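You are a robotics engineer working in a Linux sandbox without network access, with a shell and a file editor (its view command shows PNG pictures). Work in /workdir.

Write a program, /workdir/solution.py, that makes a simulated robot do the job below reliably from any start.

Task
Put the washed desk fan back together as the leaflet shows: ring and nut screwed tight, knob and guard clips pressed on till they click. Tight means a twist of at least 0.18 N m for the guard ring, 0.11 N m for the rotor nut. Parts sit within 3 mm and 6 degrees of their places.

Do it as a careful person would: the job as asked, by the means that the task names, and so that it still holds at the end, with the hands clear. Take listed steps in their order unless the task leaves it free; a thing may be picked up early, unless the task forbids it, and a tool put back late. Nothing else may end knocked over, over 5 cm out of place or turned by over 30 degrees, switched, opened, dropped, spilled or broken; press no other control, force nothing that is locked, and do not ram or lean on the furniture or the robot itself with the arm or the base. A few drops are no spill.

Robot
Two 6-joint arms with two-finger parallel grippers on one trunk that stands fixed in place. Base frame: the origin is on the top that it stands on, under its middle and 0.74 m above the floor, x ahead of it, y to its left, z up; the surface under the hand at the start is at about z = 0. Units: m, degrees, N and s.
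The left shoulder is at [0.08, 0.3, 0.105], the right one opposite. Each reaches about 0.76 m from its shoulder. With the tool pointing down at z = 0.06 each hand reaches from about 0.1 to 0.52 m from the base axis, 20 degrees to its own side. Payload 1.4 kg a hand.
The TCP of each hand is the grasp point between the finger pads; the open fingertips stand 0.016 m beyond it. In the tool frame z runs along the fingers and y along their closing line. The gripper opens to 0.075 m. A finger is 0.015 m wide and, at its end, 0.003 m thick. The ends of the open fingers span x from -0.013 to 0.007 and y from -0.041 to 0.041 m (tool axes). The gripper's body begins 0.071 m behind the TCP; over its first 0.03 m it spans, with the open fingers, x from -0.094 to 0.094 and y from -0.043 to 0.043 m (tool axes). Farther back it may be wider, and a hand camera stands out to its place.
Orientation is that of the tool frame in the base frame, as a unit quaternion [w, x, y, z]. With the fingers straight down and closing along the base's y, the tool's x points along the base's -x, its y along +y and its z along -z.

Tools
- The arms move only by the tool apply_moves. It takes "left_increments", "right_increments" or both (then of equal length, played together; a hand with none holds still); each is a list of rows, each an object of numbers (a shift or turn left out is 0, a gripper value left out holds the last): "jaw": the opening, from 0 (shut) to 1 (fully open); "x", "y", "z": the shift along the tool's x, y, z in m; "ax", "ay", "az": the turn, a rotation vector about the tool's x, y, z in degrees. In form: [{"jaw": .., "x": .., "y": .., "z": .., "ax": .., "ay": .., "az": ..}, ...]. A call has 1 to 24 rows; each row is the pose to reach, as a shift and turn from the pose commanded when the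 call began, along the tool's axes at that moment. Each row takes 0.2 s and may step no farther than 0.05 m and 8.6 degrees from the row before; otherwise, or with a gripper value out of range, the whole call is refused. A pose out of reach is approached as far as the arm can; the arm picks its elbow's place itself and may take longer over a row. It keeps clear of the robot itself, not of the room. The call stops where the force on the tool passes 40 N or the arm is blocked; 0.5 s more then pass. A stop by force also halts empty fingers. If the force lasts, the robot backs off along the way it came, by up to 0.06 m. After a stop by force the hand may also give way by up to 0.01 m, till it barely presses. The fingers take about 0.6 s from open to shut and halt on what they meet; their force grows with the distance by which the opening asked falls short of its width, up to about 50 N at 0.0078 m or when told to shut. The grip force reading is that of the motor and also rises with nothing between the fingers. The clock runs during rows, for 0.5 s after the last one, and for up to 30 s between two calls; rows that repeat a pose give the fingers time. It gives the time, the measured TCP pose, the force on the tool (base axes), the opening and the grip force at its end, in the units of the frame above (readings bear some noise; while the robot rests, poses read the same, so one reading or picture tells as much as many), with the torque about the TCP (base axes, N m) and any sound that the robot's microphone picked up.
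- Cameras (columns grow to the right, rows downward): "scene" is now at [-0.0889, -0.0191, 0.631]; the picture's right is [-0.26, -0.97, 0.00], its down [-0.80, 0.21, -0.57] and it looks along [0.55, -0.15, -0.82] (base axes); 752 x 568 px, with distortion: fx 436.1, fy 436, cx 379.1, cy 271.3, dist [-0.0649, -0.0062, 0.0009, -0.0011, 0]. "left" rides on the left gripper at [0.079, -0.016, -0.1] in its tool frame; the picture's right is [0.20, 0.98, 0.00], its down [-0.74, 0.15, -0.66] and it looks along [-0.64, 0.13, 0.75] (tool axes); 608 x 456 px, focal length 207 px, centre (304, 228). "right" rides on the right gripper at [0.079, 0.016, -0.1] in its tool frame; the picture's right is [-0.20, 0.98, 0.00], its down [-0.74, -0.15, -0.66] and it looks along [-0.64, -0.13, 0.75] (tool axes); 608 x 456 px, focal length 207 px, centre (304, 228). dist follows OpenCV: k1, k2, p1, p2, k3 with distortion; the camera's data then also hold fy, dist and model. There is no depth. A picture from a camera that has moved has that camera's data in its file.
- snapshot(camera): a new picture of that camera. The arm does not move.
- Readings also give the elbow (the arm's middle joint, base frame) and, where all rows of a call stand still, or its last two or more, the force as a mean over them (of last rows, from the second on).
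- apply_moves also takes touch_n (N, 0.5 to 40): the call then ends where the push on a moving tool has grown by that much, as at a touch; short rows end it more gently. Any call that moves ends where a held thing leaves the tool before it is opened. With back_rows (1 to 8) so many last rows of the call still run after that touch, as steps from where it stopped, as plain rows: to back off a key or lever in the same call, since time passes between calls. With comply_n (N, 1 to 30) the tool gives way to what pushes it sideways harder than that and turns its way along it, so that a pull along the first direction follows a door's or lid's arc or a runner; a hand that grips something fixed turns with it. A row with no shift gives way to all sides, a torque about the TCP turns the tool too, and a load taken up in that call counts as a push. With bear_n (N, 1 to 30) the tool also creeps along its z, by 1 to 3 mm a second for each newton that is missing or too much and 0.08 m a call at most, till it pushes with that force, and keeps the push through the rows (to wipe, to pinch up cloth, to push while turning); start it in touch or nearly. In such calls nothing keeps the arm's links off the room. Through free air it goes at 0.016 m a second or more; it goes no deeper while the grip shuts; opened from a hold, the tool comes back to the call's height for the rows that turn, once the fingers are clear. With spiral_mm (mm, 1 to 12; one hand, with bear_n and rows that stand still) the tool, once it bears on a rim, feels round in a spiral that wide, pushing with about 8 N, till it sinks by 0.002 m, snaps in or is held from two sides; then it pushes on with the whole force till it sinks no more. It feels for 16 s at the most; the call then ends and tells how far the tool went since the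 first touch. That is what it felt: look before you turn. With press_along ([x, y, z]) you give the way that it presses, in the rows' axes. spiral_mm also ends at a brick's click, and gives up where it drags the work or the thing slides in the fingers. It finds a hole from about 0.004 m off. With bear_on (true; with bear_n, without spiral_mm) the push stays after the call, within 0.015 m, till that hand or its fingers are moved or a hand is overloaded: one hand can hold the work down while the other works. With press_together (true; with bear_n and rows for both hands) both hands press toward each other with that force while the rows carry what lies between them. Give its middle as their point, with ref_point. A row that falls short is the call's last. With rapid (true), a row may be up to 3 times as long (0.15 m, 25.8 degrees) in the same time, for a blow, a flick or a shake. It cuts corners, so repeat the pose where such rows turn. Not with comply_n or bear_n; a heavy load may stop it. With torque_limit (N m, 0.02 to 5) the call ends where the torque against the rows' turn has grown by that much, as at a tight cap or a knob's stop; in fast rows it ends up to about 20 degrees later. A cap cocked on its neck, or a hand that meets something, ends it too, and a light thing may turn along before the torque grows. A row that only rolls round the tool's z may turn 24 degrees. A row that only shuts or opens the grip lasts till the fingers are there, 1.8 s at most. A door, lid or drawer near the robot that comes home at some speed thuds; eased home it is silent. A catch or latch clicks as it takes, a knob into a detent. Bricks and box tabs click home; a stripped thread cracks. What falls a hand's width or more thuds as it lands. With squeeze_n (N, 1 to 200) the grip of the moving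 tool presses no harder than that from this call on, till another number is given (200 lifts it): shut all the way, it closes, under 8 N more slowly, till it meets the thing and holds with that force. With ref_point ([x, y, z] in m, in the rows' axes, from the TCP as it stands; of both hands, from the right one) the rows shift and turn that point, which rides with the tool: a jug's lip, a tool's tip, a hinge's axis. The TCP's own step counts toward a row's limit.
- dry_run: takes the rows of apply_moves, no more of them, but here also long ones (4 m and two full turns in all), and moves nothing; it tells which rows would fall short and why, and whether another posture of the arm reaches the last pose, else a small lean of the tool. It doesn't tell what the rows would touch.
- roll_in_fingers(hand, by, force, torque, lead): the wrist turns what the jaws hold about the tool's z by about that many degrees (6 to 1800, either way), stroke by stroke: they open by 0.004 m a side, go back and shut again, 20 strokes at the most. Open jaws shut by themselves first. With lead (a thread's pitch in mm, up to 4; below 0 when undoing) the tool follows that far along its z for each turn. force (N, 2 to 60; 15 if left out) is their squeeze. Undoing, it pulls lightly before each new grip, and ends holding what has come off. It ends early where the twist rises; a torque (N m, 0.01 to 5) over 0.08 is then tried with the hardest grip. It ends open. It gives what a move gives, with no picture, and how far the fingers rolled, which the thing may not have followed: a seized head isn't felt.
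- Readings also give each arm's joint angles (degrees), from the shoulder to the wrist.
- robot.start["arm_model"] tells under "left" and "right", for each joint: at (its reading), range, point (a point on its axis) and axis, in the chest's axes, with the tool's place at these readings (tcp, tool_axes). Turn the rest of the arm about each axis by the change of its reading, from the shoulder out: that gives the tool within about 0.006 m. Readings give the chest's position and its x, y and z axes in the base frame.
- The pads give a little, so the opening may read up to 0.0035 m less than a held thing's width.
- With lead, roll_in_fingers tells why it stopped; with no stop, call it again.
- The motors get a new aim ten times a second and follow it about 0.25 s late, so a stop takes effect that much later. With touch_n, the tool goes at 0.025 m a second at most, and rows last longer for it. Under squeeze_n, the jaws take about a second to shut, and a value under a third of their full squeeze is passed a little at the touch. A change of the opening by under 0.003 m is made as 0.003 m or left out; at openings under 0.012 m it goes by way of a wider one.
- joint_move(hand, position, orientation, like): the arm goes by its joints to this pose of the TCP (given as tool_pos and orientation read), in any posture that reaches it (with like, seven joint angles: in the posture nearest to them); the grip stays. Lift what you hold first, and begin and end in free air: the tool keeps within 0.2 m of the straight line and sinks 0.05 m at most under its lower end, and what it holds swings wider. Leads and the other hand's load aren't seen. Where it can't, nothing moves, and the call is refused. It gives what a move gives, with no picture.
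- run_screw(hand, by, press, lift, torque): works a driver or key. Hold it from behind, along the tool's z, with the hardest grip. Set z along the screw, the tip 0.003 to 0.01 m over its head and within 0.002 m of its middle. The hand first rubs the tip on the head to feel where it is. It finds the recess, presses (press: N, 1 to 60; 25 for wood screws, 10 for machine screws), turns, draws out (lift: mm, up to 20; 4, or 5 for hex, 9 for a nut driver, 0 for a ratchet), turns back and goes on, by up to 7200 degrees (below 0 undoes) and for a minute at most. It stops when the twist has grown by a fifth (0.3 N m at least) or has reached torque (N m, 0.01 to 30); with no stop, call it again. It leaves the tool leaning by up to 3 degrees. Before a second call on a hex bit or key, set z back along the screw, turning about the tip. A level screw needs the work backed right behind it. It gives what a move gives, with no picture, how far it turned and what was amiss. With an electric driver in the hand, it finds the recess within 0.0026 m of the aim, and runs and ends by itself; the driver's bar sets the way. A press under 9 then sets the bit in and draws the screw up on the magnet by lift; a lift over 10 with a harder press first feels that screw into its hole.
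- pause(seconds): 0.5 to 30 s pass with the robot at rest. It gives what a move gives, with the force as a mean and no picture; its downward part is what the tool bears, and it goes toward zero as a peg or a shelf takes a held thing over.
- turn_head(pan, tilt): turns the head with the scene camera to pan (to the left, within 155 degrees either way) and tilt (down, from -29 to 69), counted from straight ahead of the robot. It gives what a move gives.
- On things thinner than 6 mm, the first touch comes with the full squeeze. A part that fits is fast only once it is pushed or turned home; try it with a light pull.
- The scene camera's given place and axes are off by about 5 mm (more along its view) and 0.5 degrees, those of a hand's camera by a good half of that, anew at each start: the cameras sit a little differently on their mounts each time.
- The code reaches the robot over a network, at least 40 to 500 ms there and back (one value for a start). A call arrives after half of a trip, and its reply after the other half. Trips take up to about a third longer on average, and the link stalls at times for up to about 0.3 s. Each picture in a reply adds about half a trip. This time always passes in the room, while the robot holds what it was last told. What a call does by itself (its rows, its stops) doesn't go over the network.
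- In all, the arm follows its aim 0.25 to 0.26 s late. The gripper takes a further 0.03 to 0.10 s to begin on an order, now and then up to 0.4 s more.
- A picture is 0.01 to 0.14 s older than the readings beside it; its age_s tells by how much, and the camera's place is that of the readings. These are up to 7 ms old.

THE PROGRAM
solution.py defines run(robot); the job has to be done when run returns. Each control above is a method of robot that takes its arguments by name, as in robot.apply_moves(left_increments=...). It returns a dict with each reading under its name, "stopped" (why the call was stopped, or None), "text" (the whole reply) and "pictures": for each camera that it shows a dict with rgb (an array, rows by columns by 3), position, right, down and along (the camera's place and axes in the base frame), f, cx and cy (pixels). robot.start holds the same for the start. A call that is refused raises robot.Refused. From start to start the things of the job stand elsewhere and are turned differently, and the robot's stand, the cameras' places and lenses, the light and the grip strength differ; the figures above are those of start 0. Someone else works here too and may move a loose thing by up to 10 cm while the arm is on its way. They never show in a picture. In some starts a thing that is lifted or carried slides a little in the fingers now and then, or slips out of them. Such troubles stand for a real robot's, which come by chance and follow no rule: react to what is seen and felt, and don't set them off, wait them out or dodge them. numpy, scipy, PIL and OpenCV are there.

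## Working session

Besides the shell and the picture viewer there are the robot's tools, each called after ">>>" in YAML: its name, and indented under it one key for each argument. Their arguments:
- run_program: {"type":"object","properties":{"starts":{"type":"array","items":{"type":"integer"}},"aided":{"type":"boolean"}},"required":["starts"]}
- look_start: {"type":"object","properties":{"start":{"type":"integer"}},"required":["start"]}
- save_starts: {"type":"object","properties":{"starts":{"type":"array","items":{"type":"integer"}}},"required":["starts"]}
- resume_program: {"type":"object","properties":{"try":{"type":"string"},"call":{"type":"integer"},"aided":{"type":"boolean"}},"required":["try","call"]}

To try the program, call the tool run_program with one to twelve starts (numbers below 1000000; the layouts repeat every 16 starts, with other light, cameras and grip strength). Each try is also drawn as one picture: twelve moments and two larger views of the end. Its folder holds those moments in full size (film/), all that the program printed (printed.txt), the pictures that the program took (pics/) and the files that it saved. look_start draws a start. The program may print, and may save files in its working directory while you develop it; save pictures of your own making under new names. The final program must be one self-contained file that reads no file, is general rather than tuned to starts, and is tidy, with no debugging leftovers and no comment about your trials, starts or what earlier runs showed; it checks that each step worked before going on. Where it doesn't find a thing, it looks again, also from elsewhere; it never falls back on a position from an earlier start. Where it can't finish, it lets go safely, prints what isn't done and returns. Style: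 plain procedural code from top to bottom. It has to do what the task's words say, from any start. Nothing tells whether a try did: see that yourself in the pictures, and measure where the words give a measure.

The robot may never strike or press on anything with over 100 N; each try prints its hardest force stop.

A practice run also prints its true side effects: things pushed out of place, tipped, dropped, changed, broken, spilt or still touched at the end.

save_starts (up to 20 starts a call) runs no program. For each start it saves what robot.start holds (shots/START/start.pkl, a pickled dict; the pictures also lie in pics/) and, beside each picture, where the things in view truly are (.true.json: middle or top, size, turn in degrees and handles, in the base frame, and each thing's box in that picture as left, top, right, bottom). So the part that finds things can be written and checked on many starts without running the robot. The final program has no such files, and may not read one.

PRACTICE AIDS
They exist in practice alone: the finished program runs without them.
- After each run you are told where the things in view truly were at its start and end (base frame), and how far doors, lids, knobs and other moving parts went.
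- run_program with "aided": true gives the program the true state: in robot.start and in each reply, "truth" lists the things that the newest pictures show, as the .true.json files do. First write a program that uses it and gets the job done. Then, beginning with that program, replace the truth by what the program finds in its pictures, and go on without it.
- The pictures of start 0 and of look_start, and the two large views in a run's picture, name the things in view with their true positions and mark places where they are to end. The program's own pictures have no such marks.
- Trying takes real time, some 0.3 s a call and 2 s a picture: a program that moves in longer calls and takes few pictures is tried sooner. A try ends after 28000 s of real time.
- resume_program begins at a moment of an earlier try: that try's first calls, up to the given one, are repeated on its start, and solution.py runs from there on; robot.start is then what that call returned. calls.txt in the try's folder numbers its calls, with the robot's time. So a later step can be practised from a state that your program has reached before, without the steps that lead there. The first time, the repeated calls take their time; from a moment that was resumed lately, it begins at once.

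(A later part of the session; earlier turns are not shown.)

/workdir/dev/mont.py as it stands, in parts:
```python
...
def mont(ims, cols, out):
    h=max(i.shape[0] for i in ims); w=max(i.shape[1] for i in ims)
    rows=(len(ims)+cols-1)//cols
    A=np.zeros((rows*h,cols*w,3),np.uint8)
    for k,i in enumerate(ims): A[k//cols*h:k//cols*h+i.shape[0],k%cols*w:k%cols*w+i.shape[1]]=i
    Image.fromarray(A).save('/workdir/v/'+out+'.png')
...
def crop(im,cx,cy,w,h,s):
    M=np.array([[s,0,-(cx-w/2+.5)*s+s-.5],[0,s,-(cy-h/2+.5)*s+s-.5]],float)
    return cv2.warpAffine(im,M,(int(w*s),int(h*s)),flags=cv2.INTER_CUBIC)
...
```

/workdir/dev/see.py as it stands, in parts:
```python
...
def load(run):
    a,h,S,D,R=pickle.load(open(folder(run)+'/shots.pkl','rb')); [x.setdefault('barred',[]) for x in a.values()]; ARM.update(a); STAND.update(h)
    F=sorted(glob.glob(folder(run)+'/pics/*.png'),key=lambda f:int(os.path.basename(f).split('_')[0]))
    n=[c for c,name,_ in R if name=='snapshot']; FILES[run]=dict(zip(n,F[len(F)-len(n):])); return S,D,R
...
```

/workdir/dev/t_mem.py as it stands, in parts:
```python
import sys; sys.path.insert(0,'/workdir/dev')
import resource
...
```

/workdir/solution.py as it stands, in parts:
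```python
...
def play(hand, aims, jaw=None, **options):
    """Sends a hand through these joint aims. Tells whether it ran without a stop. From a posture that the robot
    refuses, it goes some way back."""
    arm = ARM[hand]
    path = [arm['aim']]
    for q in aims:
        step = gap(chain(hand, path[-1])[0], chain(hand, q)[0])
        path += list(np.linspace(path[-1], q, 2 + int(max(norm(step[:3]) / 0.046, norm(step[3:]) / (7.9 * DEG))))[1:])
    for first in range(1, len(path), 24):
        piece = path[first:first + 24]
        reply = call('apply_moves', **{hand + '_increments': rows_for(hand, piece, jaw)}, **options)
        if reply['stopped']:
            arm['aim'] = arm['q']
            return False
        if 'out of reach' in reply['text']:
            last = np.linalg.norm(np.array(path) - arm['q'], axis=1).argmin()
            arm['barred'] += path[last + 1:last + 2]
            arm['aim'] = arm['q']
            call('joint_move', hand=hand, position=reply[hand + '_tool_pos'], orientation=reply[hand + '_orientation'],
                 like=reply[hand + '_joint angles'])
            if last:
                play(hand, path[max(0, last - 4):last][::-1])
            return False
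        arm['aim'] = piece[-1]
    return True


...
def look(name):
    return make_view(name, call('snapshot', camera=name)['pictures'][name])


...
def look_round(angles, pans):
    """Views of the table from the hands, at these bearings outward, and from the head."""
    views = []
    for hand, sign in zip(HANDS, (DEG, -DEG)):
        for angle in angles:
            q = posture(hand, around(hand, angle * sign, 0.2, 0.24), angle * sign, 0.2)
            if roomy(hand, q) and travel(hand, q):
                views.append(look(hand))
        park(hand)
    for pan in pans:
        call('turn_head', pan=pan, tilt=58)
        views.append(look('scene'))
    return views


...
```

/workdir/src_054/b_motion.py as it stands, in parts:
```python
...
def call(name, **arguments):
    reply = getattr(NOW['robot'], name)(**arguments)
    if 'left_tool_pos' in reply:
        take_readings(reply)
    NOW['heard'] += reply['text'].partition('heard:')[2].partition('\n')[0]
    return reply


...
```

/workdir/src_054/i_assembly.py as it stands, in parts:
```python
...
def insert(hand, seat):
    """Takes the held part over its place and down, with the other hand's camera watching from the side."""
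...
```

>>> run_program:
  starts: [264,265,266,267,268,269,270,271]

```text
start 264: the program ran to its end; ended at 1714 s after 821 calls; force stops 0; side effects: none; picture: runs/057_start264/film.png
truly, at the start (base frame, m): desk fan body middle [0.364, -0.055, 0.084], turned -95.0 degrees; rear guard middle [0.429, 0.293, 0.036], turned 109.0 degrees; fan rotor middle [0.254, -0.329, 0.02], turned -55.0 degrees; front guard middle [0.397, -0.482, 0.029], turned -90.0 degrees; speed knob middle [0.227, 0.215, 0.013], turned -168.0 degrees; guard ring middle [0.392, 0.124, 0.011], turned 171.0 degrees; rotor nut middle [0.272, 0.222, 0.015], turned 80.0 degrees; guard clip middle [0.329, 0.154, 0.013], turned 82.0 degrees; guard clip middle [0.198, 0.108, 0.013], turned -157.0 degrees; guard clip middle [0.271, -0.564, 0.013], turned 148.0 degrees; guard clip middle [0.225, -0.594, 0.008], turned 138.0 degrees; left fan tray middle [0.335, 0.225, 0.006], turned -90.0 degrees; right fan tray middle [0.335, -0.415, 0.006], turned -90.0 degrees; daisy t-shirt middle [0.282, 0.537, 0.044], its own corners (two of the hem, then the upper outer ends) [[0.29, 0.443, 0.003], [0.264, 0.547, 0.002], [0.411, 0.456, 0.012], [0.223, 0.468, 0.001]], the middle of its top edge [0.314, 0.647, 0.005], 12% lying open; desk fan leaflet middle [0.597, -0.095, 0.133], turned -90.0 degrees
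truly, at the end (base frame, m): desk fan body middle [0.237, -0.035, 0.084], turned -94.0 degrees; rear guard middle [0.272, -0.037, 0.136], turned 86.0 degrees; fan rotor middle [0.271, -0.038, 0.141], turned -6.0 degrees; front guard middle [0.272, -0.037, 0.177], turned -4.0 degrees; speed knob middle [0.16, -0.029, 0.03], turned 111.0 degrees; guard ring middle [0.271, -0.037, 0.115], turned 63.0 degrees; rotor nut middle [0.271, -0.037, 0.166], turned 32.0 degrees; guard clip middle [0.195, -0.103, 0.165], turned 86.0 degrees; guard clip middle [0.206, 0.039, 0.165], turned -87.0 degrees; guard clip middle [0.337, -0.114, 0.165], turned 8.0 degrees; guard clip middle [0.348, 0.028, 0.165], turned -87.0 degrees; daisy t-shirt middle [0.282, 0.537, 0.044], its own corners (two of the hem, then the upper outer ends) [[0.29, 0.443, 0.003], [0.264, 0.547, 0.002], [0.411, 0.456, 0.012], [0.223, 0.468, 0.001]], the middle of its top edge [0.314, 0.647, 0.005], 12% lying open; right fan tray middle [0.335, -0.415, 0.006], turned -90.0 degrees; left fan tray middle [0.335, 0.225, 0.006], turned -90.0 degrees
The fan is put together.

start 265: the program ran to its end; ended at 2032 s after 949 calls; force stops 0; side effects: none; picture: runs/057_start265/film.png
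truly, at the start (base frame, m): desk fan body middle [0.409, -0.045, 0.084], turned -81.0 degrees; rear guard middle [0.371, 0.378, 0.036], turned 87.0 degrees; fan rotor middle [0.304, -0.279, 0.02], turned -55.0 degrees; front guard middle [0.447, -0.432, 0.029], turned -90.0 degrees; speed knob middle [0.238, 0.224, 0.013], turned 77.0 degrees; guard ring middle [0.5, 0.086, 0.006], turned -31.0 degrees; rotor nut middle [0.4, 0.18, 0.015], turned 170.0 degrees; guard clip middle [0.213, 0.339, 0.013], turned -178.0 degrees; guard clip middle [0.244, 0.281, 0.013], turned 8.0 degrees; guard clip middle [0.504, -0.287, 0.013], turned 3.0 degrees; guard clip middle [0.301, -0.494, 0.013], turned -70.0 degrees; left fan tray middle [0.357, 0.294, 0.006], turned -83.0 degrees; right fan tray middle [0.385, -0.365, 0.006], turned -90.0 degrees; daisy t-shirt middle [0.332, 0.587, 0.044], its own corners (two of the hem, then the upper outer ends) [[0.34, 0.493, 0.003], [0.314, 0.597, 0.002], [0.461, 0.506, 0.012], [0.273, 0.518, 0.001]], the middle of its top edge [0.364, 0.697, 0.005], 12% lying open; desk fan leaflet middle [0.647, -0.045, 0.133], turned -90.0 degrees
truly, at the end (base frame, m): desk fan body middle [0.239, -0.008, 0.084], turned -87.0 degrees; rear guard middle [0.273, -0.007, 0.136], turned 3.0 degrees; fan rotor middle [0.273, -0.006, 0.141], turned 1.0 degrees; front guard middle [0.273, -0.006, 0.177], turned 3.0 degrees; speed knob middle [0.161, -0.013, 0.03], turned -9.0 degrees; guard ring middle [0.273, -0.006, 0.115], turned -63.0 degrees; rotor nut middle [0.273, -0.006, 0.166], turned 122.0 degrees; guard clip middle [0.166, 0.145, 0.008], turned -17.0 degrees; guard clip middle [0.198, 0.06, 0.165], turned 41.0 degrees; guard clip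 middle [0.504, -0.287, 0.013], turned 3.0 degrees; guard clip middle [0.301, -0.494, 0.013], turned -70.0 degrees; daisy t-shirt middle [0.332, 0.587, 0.044], its own corners (two of the hem, then the upper outer ends) [[0.34, 0.493, 0.003], [0.314, 0.597, 0.002], [0.461, 0.506, 0.012], [0.273, 0.518, 0.001]], the middle of its top edge [0.364, 0.697, 0.005], 12% lying open; right fan tray middle [0.385, -0.365, 0.006], turned -90.0 degrees; left fan tray middle [0.357, 0.294, 0.006], turned -83.0 degrees
Setback: the nut has been moved.
Setback: no way to put the clip down.
Setback: the clip has been moved.
Setback: the clip has been moved.
Setback: the clip has been moved.
Setback: the clip has been moved.
Setback: the clip has been moved.
Setback: the clip has been moved.
Setback: the clip has been moved.
Setback: the clip has been moved.
Not done: mount clip, mount clip, mount clip

start 266: the program ran to its end; ended at 1914 s after 784 calls; force stops 0; side effects: none; picture: runs/057_start266/film.png
truly, at the start (base frame, m): desk fan body middle [0.423, -0.152, 0.084], turned -82.0 degrees; rear guard middle [0.441, 0.268, 0.036], turned -99.0 degrees; fan rotor middle [0.304, -0.379, 0.02], turned -55.0 degrees; front guard middle [0.447, -0.532, 0.029], turned -90.0 degrees; speed knob middle [0.217, -0.002, 0.008], turned 21.0 degrees; guard ring middle [0.498, -0.014, 0.006], turned 117.0 degrees; rotor nut middle [0.261, 0.268, 0.015], turned -10.0 degrees; guard clip middle [0.213, 0.151, 0.008], turned -59.0 degrees; guard clip middle [0.287, 0.133, 0.013], turned -9.0 degrees; guard clip middle [0.239, -0.654, 0.007], turned -174.0 degrees; guard clip middle [0.276, -0.658, 0.007], turned -1.0 degrees; left fan tray middle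 [0.385, 0.175, 0.006], turned -90.0 degrees; right fan tray middle [0.385, -0.465, 0.006], turned -90.0 degrees; daisy t-shirt middle [0.332, 0.487, 0.044], its own corners (two of the hem, then the upper outer ends) [[0.34, 0.393, 0.003], [0.314, 0.497, 0.002], [0.461, 0.406, 0.012], [0.273, 0.418, 0.001]], the middle of its top edge [0.364, 0.597, 0.005], 12% lying open; desk fan leaflet middle [0.647, -0.145, 0.133], turned -90.0 degrees
truly, at the end (base frame, m): desk fan body middle [0.314, -0.125, 0.084], turned -80.0 degrees; rear guard middle [0.347, -0.119, 0.136], turned -80.0 degrees; fan rotor middle [0.348, -0.119, 0.141], turned 7.0 degrees; front guard middle [0.348, -0.119, 0.177], turned 10.0 degrees; speed knob middle [0.238, -0.139, 0.03], turned 6.0 degrees; guard ring middle [0.348, -0.119, 0.115], turned 58.0 degrees; rotor nut middle [0.348, -0.119, 0.166], turned -110.0 degrees; guard clip middle [0.265, -0.061, 0.165], turned -103.0 degrees; guard clip middle [0.289, -0.201, 0.165], turned -52.0 degrees; guard clip middle [0.406, -0.036, 0.165], turned 64.0 degrees; guard clip middle [0.43, -0.177, 0.165], turned 158.0 degrees; daisy t-shirt middle [0.332, 0.487, 0.044], its own corners (two of the hem, then the upper outer ends) [[0.34, 0.393, 0.003], [0.314, 0.497, 0.002], [0.461, 0.406, 0.012], [0.273, 0.418, 0.001]], the middle of its top edge [0.364, 0.597, 0.005], 12% lying open; right fan tray middle [0.385, -0.465, 0.006], turned -90.0 degrees; left fan tray middle [0.385, 0.175, 0.006], turned -90.0 degrees
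The fan is put together.

start 267: the program ran to its end; ended at 1875 s after 856 calls; force stops 0; side effects: none; picture: runs/057_start267/film.png
truly, at the start (base frame, m): desk fan body middle [0.394, -0.112, 0.084], turned 72.0 degrees; rear guard middle [0.383, 0.27, 0.036], turned -85.0 degrees; fan rotor middle [0.304, -0.379, 0.02], turned -55.0 degrees; front guard middle [0.447, -0.532, 0.029], turned -90.0 degrees; speed knob middle [0.509, 0.153, 0.013], turned -125.0 degrees; guard ring middle [0.483, 0.068, 0.011], turned -39.0 degrees; rotor nut middle [0.442, 0.137, 0.015], turned 177.0 degrees; guard clip middle [0.237, 0.274, 0.013], turned 167.0 degrees; guard clip middle [0.384, 0.156, 0.013], turned -125.0 degrees; guard clip middle [0.214, -0.502, 0.008], turned -4.0 degrees; guard clip middle [0.318, -0.553, 0.013], turned 32.0 degrees; left fan tray middle [0.374, 0.185, 0.006], turned -86.0 degrees; right fan tray middle [0.385, -0.465, 0.006], turned -90.0 degrees; daisy t-shirt middle [0.332, 0.487, 0.044], its own corners (two of the hem, then the upper outer ends) [[0.34, 0.393, 0.003], [0.314, 0.497, 0.002], [0.461, 0.406, 0.012], [0.273, 0.418, 0.001]], the middle of its top edge [0.364, 0.597, 0.005], 12% lying open; desk fan leaflet middle [0.647, -0.145, 0.133], turned -90.0 degrees
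truly, at the end (base frame, m): desk fan body middle [0.287, -0.081, 0.084], turned 81.0 degrees; rear guard middle [0.254, -0.075, 0.136], turned -99.0 degrees; fan rotor middle [0.253, -0.076, 0.141], turned -13.0 degrees; front guard middle [0.253, -0.076, 0.177], turned -9.0 degrees; guard ring middle [0.253, -0.076, 0.115], turned -84.0 degrees; rotor nut middle [0.253, -0.076, 0.166], turned 131.0 degrees; guard clip middle [0.194, 0.006, 0.165], turned 177.0 degrees; guard clip middle [0.335, -0.016, 0.165], turned -138.0 degrees; guard clip middle [0.172, -0.135, 0.165], turned 42.0 degrees; guard clip middle [0.313, -0.157, 0.165], turned 169.0 degrees; daisy t-shirt middle [0.332, 0.487, 0.044], its own corners (two of the hem, then the upper outer ends) [[0.34, 0.393, 0.003], [0.314, 0.497, 0.002], [0.461, 0.406, 0.012], [0.273, 0.418, 0.001]], the middle of its top edge [0.364, 0.597, 0.005], 12% lying open; right fan tray middle [0.385, -0.465, 0.006], turned -90.0 degrees; left fan tray middle [0.374, 0.185, 0.006], turned -86.0 degrees
Setback: the clip does not click.
The fan is put together.

start 268: the program ran to its end; ended at 1559 s after 796 calls; force stops 0; side effects: none; picture: runs/057_start268/film.png
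truly, at the start (base frame, m): desk fan body middle [0.427, -0.057, 0.084], turned -87.0 degrees; rear guard middle [0.458, 0.343, 0.036], turned -57.0 degrees; fan rotor middle [0.304, -0.279, 0.02], turned -55.0 degrees; front guard middle [0.447, -0.432, 0.029], turned -90.0 degrees; speed knob middle [0.244, 0.142, 0.013], turned -44.0 degrees; guard ring middle [0.462, 0.154, 0.011], turned -91.0 degrees; rotor nut middle [0.309, 0.183, 0.015], turned 62.0 degrees; guard clip middle [0.232, 0.33, 0.013], turned 83.0 degrees; guard clip middle [0.232, 0.296, 0.013], turned 53.0 degrees; guard clip middle [0.318, -0.462, 0.013], turned 32.0 degrees; guard clip middle [0.31, -0.412, 0.013], turned 25.0 degrees; left fan tray middle [0.374, 0.265, 0.006], turned -91.0 degrees; right fan tray middle [0.385, -0.365, 0.006], turned -90.0 degrees; daisy t-shirt middle [0.332, 0.587, 0.044], its own corners (two of the hem, then the upper outer ends) [[0.34, 0.493, 0.003], [0.314, 0.597, 0.002], [0.461, 0.506, 0.012], [0.273, 0.518, 0.001]], the middle of its top edge [0.364, 0.697, 0.005], 12% lying open; desk fan leaflet middle [0.647, -0.045, 0.133], turned -90.0 degrees
truly, at the end (base frame, m): desk fan body middle [0.235, -0.031, 0.084], turned -92.0 degrees; rear guard middle [0.27, -0.032, 0.136], turned -92.0 degrees; fan rotor middle [0.269, -0.032, 0.141], turned -4.0 degrees; front guard middle [0.269, -0.032, 0.177], turned -2.0 degrees; speed knob middle [0.157, -0.028, 0.03], turned -78.0 degrees; guard ring middle [0.269, -0.032, 0.115], turned -141.0 degrees; rotor nut middle [0.269, -0.032, 0.166], turned 29.0 degrees; guard clip middle [0.195, -0.1, 0.165], turned 83.0 degrees; guard clip middle [0.201, 0.042, 0.165], turned -50.0 degrees; guard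 clip middle [0.338, -0.106, 0.165], turned 96.0 degrees; guard clip middle [0.344, 0.037, 0.165], turned 96.0 degrees; daisy t-shirt middle [0.332, 0.587, 0.044], its own corners (two of the hem, then the upper outer ends) [[0.34, 0.493, 0.003], [0.314, 0.597, 0.002], [0.461, 0.506, 0.012], [0.273, 0.518, 0.001]], the middle of its top edge [0.364, 0.697, 0.005], 12% lying open; right fan tray middle [0.385, -0.365, 0.006], turned -90.0 degrees; left fan tray middle [0.374, 0.265, 0.006], turned -91.0 degrees
Setback: the other arm is in the way.
The fan is put together.

start 269: the program ran to its end; ended at 1702 s after 830 calls; force stops 0; side effects: none; picture: runs/057_start269/film.png
truly, at the start (base frame, m): desk fan body middle [0.419, 0.2, 0.084], turned -88.0 degrees; rear guard middle [0.443, 0.537, 0.036], turned -90.0 degrees; fan rotor middle [0.304, -0.079, 0.02], turned -55.0 degrees; front guard middle [0.447, -0.232, 0.029], turned -90.0 degrees; speed knob middle [0.385, 0.343, 0.013], turned 114.0 degrees; guard ring middle [0.475, 0.365, 0.011], turned -90.0 degrees; rotor nut middle [0.339, 0.391, 0.015], turned 90.0 degrees; guard clip middle [0.261, 0.461, 0.013], turned -66.0 degrees; guard clip middle [0.22, 0.298, 0.008], turned -55.0 degrees; guard clip middle [0.212, -0.313, 0.008], turned 132.0 degrees; guard clip middle [0.335, -0.222, 0.013], turned -56.0 degrees; right fan tray middle [0.385, -0.165, 0.006], turned -90.0 degrees; left fan tray middle [0.385, 0.475, 0.006], turned -90.0 degrees; desk fan leaflet middle [0.647, 0.155, 0.133], turned -90.0 degrees
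truly, at the end (base frame, m): desk fan body middle [0.237, 0.141, 0.084], turned -94.0 degrees; rear guard middle [0.271, 0.138, 0.136], turned 176.0 degrees; fan rotor middle [0.271, 0.138, 0.141], turned -8.0 degrees; front guard middle [0.271, 0.139, 0.177], turned -4.0 degrees; speed knob middle [0.159, 0.146, 0.03], turned 7.0 degrees; guard ring middle [0.271, 0.138, 0.115], turned -152.0 degrees; rotor nut middle [0.271, 0.138, 0.166], turned -32.0 degrees; guard clip middle [0.204, 0.214, 0.165], turned -134.0 degrees; guard clip middle [0.337, 0.062, 0.165], turned -151.0 degrees; guard clip middle [0.195, 0.072, 0.165], turned 76.0 degrees; guard clip middle [0.347, 0.204, 0.165], turned 112.0 degrees; left fan tray middle [0.385, 0.475, 0.006], turned -90.0 degrees; right fan tray middle [0.385, -0.165, 0.006], turned -90.0 degrees; daisy t-shirt middle [0.332, 0.787, 0.044], its own corners (two of the hem, then the upper outer ends) [[0.34, 0.693, 0.003], [0.314, 0.797, 0.002], [0.461, 0.706, 0.012], [0.273, 0.718, 0.001]], the middle of its top edge [0.364, 0.897, 0.005], 12% lying open
The fan is put together.

start 270: the program ran to its end; ended at 1474 s after 724 calls; force stops 0; side effects: none; picture: runs/057_start270/film.png
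truly, at the start (base frame, m): desk fan body middle [0.415, 0.162, 0.084], turned -93.0 degrees; rear guard middle [0.492, 0.547, 0.036], turned -37.0 degrees; fan rotor middle [0.304, -0.079, 0.02], turned -55.0 degrees; front guard middle [0.447, -0.232, 0.029], turned -90.0 degrees; guard ring middle [0.451, 0.372, 0.011], turned 85.0 degrees; rotor nut middle [0.321, 0.36, 0.015], turned -23.0 degrees; guard clip middle [0.263, 0.297, 0.008], turned 14.0 degrees; guard clip middle [0.296, 0.401, 0.013], turned 89.0 degrees; guard clip middle [0.211, -0.334, 0.008], turned -108.0 degrees; guard clip middle [0.254, -0.215, 0.013], turned -64.0 degrees; right fan tray middle [0.385, -0.165, 0.006], turned -90.0 degrees; left fan tray middle [0.385, 0.475, 0.006], turned -90.0 degrees; desk fan leaflet middle [0.647, 0.155, 0.133], turned -90.0 degrees
truly, at the end (base frame, m): desk fan body middle [0.235, 0.146, 0.084], turned -95.0 degrees; rear guard middle [0.269, 0.142, 0.136], turned -96.0 degrees; fan rotor middle [0.269, 0.142, 0.141], turned -8.0 degrees; front guard middle [0.269, 0.141, 0.177], turned -6.0 degrees; speed knob middle [0.157, 0.153, 0.03], turned 33.0 degrees; guard ring middle [0.269, 0.142, 0.115], turned 31.0 degrees; rotor nut middle [0.269, 0.142, 0.166], turned -72.0 degrees; guard clip middle [0.206, 0.22, 0.165], turned 60.0 degrees; guard clip middle [0.348, 0.206, 0.165], turned 99.0 degrees; guard clip middle [0.191, 0.078, 0.165], turned -140.0 degrees; guard clip middle [0.333, 0.064, 0.165], turned -19.0 degrees; left fan tray middle [0.385, 0.475, 0.006], turned -90.0 degrees; right fan tray middle [0.385, -0.165, 0.006], turned -90.0 degrees; daisy t-shirt middle [0.332, 0.787, 0.044], its own corners (two of the hem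, then the upper outer ends) [[0.34, 0.693, 0.003], [0.314, 0.797, 0.002], [0.461, 0.706, 0.012], [0.273, 0.718, 0.001]], the middle of its top edge [0.364, 0.897, 0.005], 12% lying open
The fan is put together.

start 271: the program ran to its end; ended at 2038 s after 927 calls; force stops 0; side effects: none; picture: runs/057_start271/film.png
truly, at the start (base frame, m): desk fan body middle [0.422, -0.08, 0.084], turned 95.0 degrees; rear guard middle [0.365, 0.378, 0.036], turned 2.0 degrees; fan rotor middle [0.292, -0.298, 0.02], turned -53.0 degrees; front guard middle [0.44, -0.446, 0.029], turned -88.0 degrees; speed knob middle [0.376, 0.168, 0.013], turned -88.0 degrees; guard ring middle [0.442, 0.164, 0.011], turned -74.0 degrees; rotor nut middle [0.301, 0.137, 0.015], turned -35.0 degrees; guard clip middle [0.24, 0.128, 0.013], turned 4.0 degrees; guard clip middle [0.269, 0.245, 0.013], turned -86.0 degrees; guard clip middle [0.317, -0.532, 0.013], turned -37.0 degrees; left fan tray middle [0.368, 0.272, 0.006], turned -87.0 degrees; right fan tray middle [0.376, -0.381, 0.006], turned -88.0 degrees; daisy t-shirt middle [0.332, 0.587, 0.044], its own corners (two of the hem, then the upper outer ends) [[0.34, 0.493, 0.003], [0.314, 0.597, 0.002], [0.461, 0.506, 0.012], [0.273, 0.518, 0.001]], the middle of its top edge [0.364, 0.697, 0.005], 12% lying open; desk fan leaflet middle [0.647, -0.045, 0.133], turned -90.0 degrees
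truly, at the end (base frame, m): desk fan body middle [0.284, -0.033, 0.084], turned 93.0 degrees; rear guard middle [0.25, -0.035, 0.136], turned -87.0 degrees; fan rotor middle [0.25, -0.035, 0.141], turned 1.0 degrees; front guard middle [0.25, -0.035, 0.177], turned 3.0 degrees; guard ring middle [0.25, -0.035, 0.115], turned -118.0 degrees; rotor nut middle [0.25, -0.035, 0.166], turned -54.0 degrees; guard clip middle [0.318, 0.04, 0.165], turned 78.0 degrees; guard clip middle [0.175, 0.033, 0.165], turned -76.0 degrees; guard clip middle [0.182, -0.11, 0.165], turned -81.0 degrees; guard clip middle [0.325, -0.103, 0.165], turned 86.0 degrees; daisy t-shirt middle [0.332, 0.587, 0.044], its own corners (two of the hem, then the upper outer ends) [[0.34, 0.493, 0.003], [0.314, 0.597, 0.002], [0.461, 0.506, 0.012], [0.273, 0.518, 0.001]], the middle of its top edge [0.364, 0.697, 0.005], 12% lying open; right fan tray middle [0.376, -0.381, 0.006], turned -88.0 degrees; left fan tray middle [0.368, 0.272, 0.006], turned -87.0 degrees
Setback: the clip does not click.
Setback: cannot make out the clip in the fingers.
The fan is put together.
```

```bash
cd /workdir && cmp solution.py solution_054.py && echo "solution.py = 054" && ls runs/057_start265/pics | tail -3 && awk '{print $1,$2,$4}' runs/057_start265/calls.txt | sed -n '640,800p' | sed 's/apply_moves/m/; s/snapshot/S/; s/turn_head/H/' | tr '\n' ';'
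```

```text
solution.py = 054
995_left.png
997_left.json
997_left.png
640 1295.5 m;641 1296.7 m;642 1299.4 m;643 1303.5 m;644 1303.6 S;645 1306.3 m;646 1306.4 S;647 1308.9 m;648 1309.0 S;649 1311.2 m;650 1315.2 m;651 1315.3 S;652 1318.1 m;653 1318.2 S;654 1320.7 m;655 1320.8 S;656 1322.9 m;657 1324.0 H;658 1324.1 S;659 1330.5 m;660 1330.5 S;661 1335.2 m;662 1335.2 S;663 1338.4 m;664 1338.5 S;665 1346.2 m;666 1358.4 m;667 1361.5 m;668 1361.7 S;669 1363.8 m;670 1365.0 m;671 1366.2 m;672 1367.4 m;673 1368.6 m;674 1369.8 m;675 1371.0 m;676 1373.2 m;677 1373.3 S;678 1379.3 m;679 1382.3 m;680 1384.4 m;681 1385.6 m;682 1387.3 m;683 1388.3 m;684 1389.5 m;685 1392.2 m;686 1394.5 m;687 1394.5 S;688 1399.5 m;689 1399.6 S;690 1402.8 m;691 1402.8 S;692 1412.8 m;693 1416.0 m;694 1423.7 m;695 1426.5 m;696 1426.6 S;697 1427.8 m;698 1429.0 m;699 1430.0 m;700 1431.2 m;701 1433.6 m;702 1439.2 m;703 1441.8 m;704 1445.9 m;705 1446.0 S;706 1448.7 m;707 1448.8 S;708 1451.3 m;709 1451.4 S;710 1453.5 m;711 1457.6 m;712 1457.7 S;713 1460.5 m;714 1460.5 S;715 1463.1 m;716 1463.2 S;717 1465.3 m;718 1466.4 H;719 1466.5 S;720 1473.9 m;721 1475.7 m;722 1475.8 S;723 1480.7 m;724 1480.8 S;725 1484.0 m;726 1484.1 S;727 1494.0 m;728 1497.5 m;729 1505.9 m;730 1508.3 m;731 1508.4 S;732 1509.6 m;733 1510.8 m;734 1511.8 m;735 1513.0 m;736 1515.4 m;737 1521.0 m;738 1523.6 m;739 1527.8 m;740 1527.9 S;741 1530.6 m;742 1530.7 S;743 1533.4 m;744 1533.5 S;745 1535.6 m;746 1539.7 m;747 1539.8 S;748 1542.5 m;749 1542.6 S;750 1545.2 m;751 1545.3 S;752 1547.4 m;753 1548.5 H;754 1548.6 S;755 1556.0 m;756 1557.8 m;757 1557.9 S;758 1562.9 m;759 1563.0 S;760 1566.1 m;761 1566.2 S;762 1576.4 m;763 1579.9 m;764 1591.4 m;765 1596.8 m;766 1596.9 S;767 1598.1 m;768 1599.3 m;769 1600.4 m;770 1601.6 m;771 1604.0 m;772 1609.6 m;773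 1612.2 m;774 1616.3 m;775 1616.4 S;776 1619.1 m;777 1619.3 S;778 1622.1 m;779 1622.2 S;780 1624.3 m;781 1628.4 m;782 1628.5 S;783 1631.2 m;784 1631.3 S;785 1633.9 m;786 1634.0 S;787 1636.1 m;788 1637.2 H;789 1637.3 S;790 1644.8 m;791 1646.6 m;792 1646.7 S;793 1651.6 m;794 1651.7 S;795 1654.9 m;796 1655.0 S;797 1665.1 m;798 1668.4 m;799 1676.8 m;800 1679.2 m;
```

View /workdir/runs/057_start265/film.png

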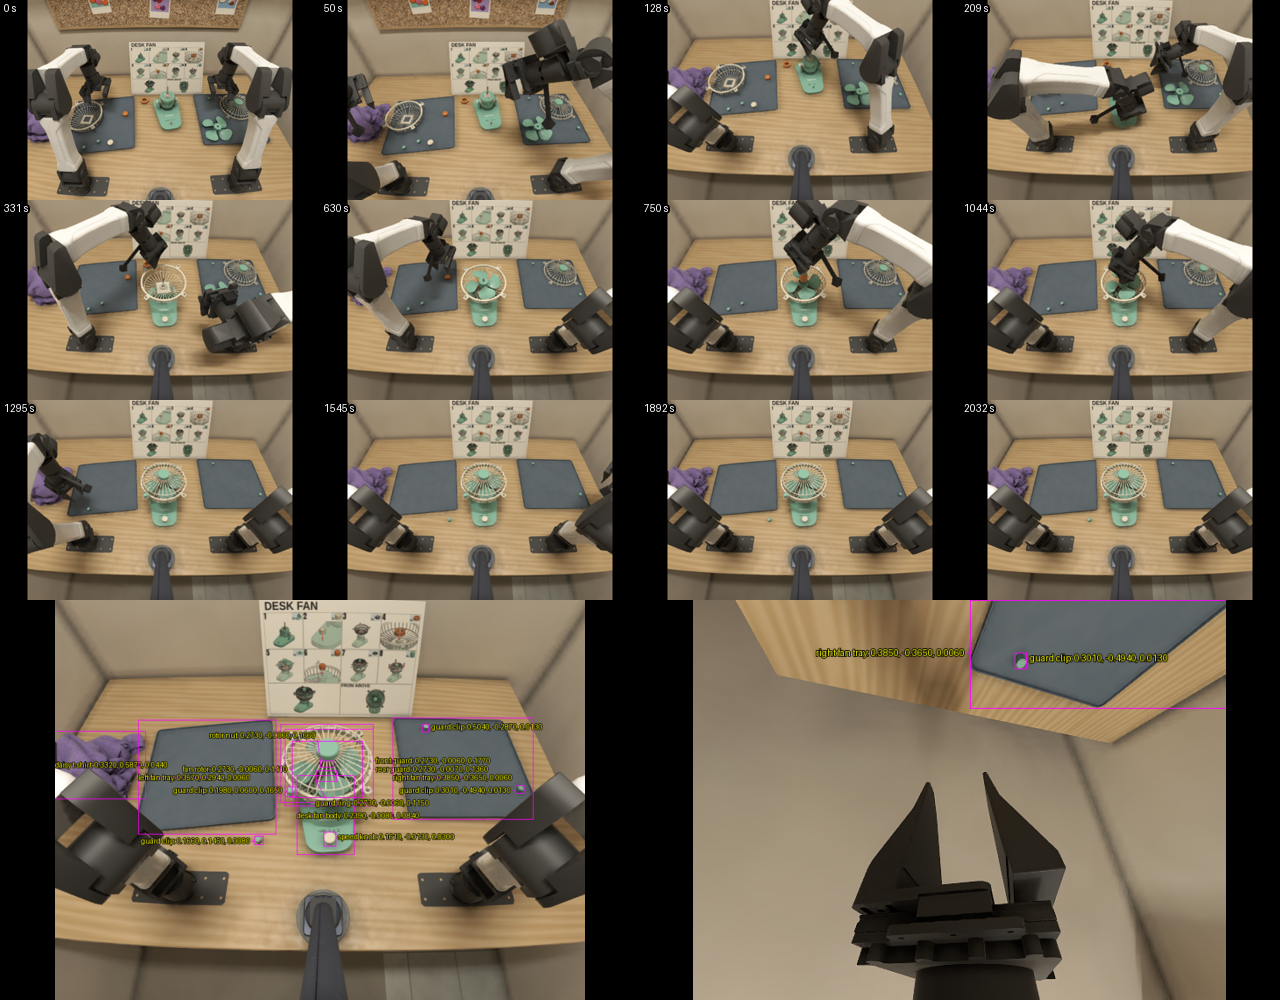

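```bash
cd /workdir && cat > dev/seeraw.py <<'E'
# seeraw.py RUN_START cols size call[,cx,cy,w]...: pictures of an unaided try by call number
import sys, glob, os; sys.path.insert(0,'/workdir/dev')
import numpy as np, cv2, mont
from PIL import Image
d='/workdir/runs/'+sys.argv[1].replace('_','_start'); size=int(sys.argv[3])
F=sorted(glob.glob(d+'/pics/*.png'),key=lambda f:int(os.path.basename(f).split('_')[0]))
n=[int(l.split()[0]) for l in open(d+'/calls.txt') if 'snapshot' in l]; FILES=dict(zip(n,F[len(F)-len(n):])); ims=[]
for a in sys.argv[4:]:
    k,*c=a.split(','); f=FILES[int(k)]; im=np.array(Image.open(f).convert('RGB')); im=im if 'scene' in f else np.ascontiguousarray(im[::-1,::-1])
    im=mont.crop(im,int(c[0]),int(c[1]),int(c[2]),int(c[2]),size/int(c[2])) if c else cv2.resize(im,(size,size*3//4),interpolation=cv2.INTER_AREA)
    ims.append(mont.lab(im,k+' '+os.path.basename(f)))
mont.mont(ims,int(sys.argv[2]),'a')
E
python dev/seeraw.py 057_265 3 440 668 677 687 689 691 696 731 766 719; awk '{print $1,$2,$4}' runs/057_start265/calls.txt | sed -n '605,642p' | sed 's/apply_moves/m/; s/snapshot/S/; s/turn_head/H/' | tr '\n' ';'
```

```text
605 1195.1 m;606 1196.3 m;607 1196.4 S;608 1196.5 S;609 1199.7 m;610 1200.7 m;611 1201.9 m;612 1204.5 m;613 1209.2 m;614 1213.0 m;615 1213.1 S;616 1217.8 m;617 1217.8 S;618 1221.0 m;619 1221.1 S;620 1229.0 m;621 1251.4 m;622 1254.5 m;623 1254.6 S;624 1256.7 m;625 1257.9 m;626 1259.1 m;627 1261.3 m;628 1261.4 S;629 1277.8 m;630 1280.2 m;631 1282.2 m;632 1283.4 m;633 1285.0 m;634 1286.0 m;635 1287.2 m;636 1289.8 m;637 1290.9 m;638 1292.1 m;639 1294.5 m;640 1295.5 m;641 1296.7 m;642 1299.4 m;
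```

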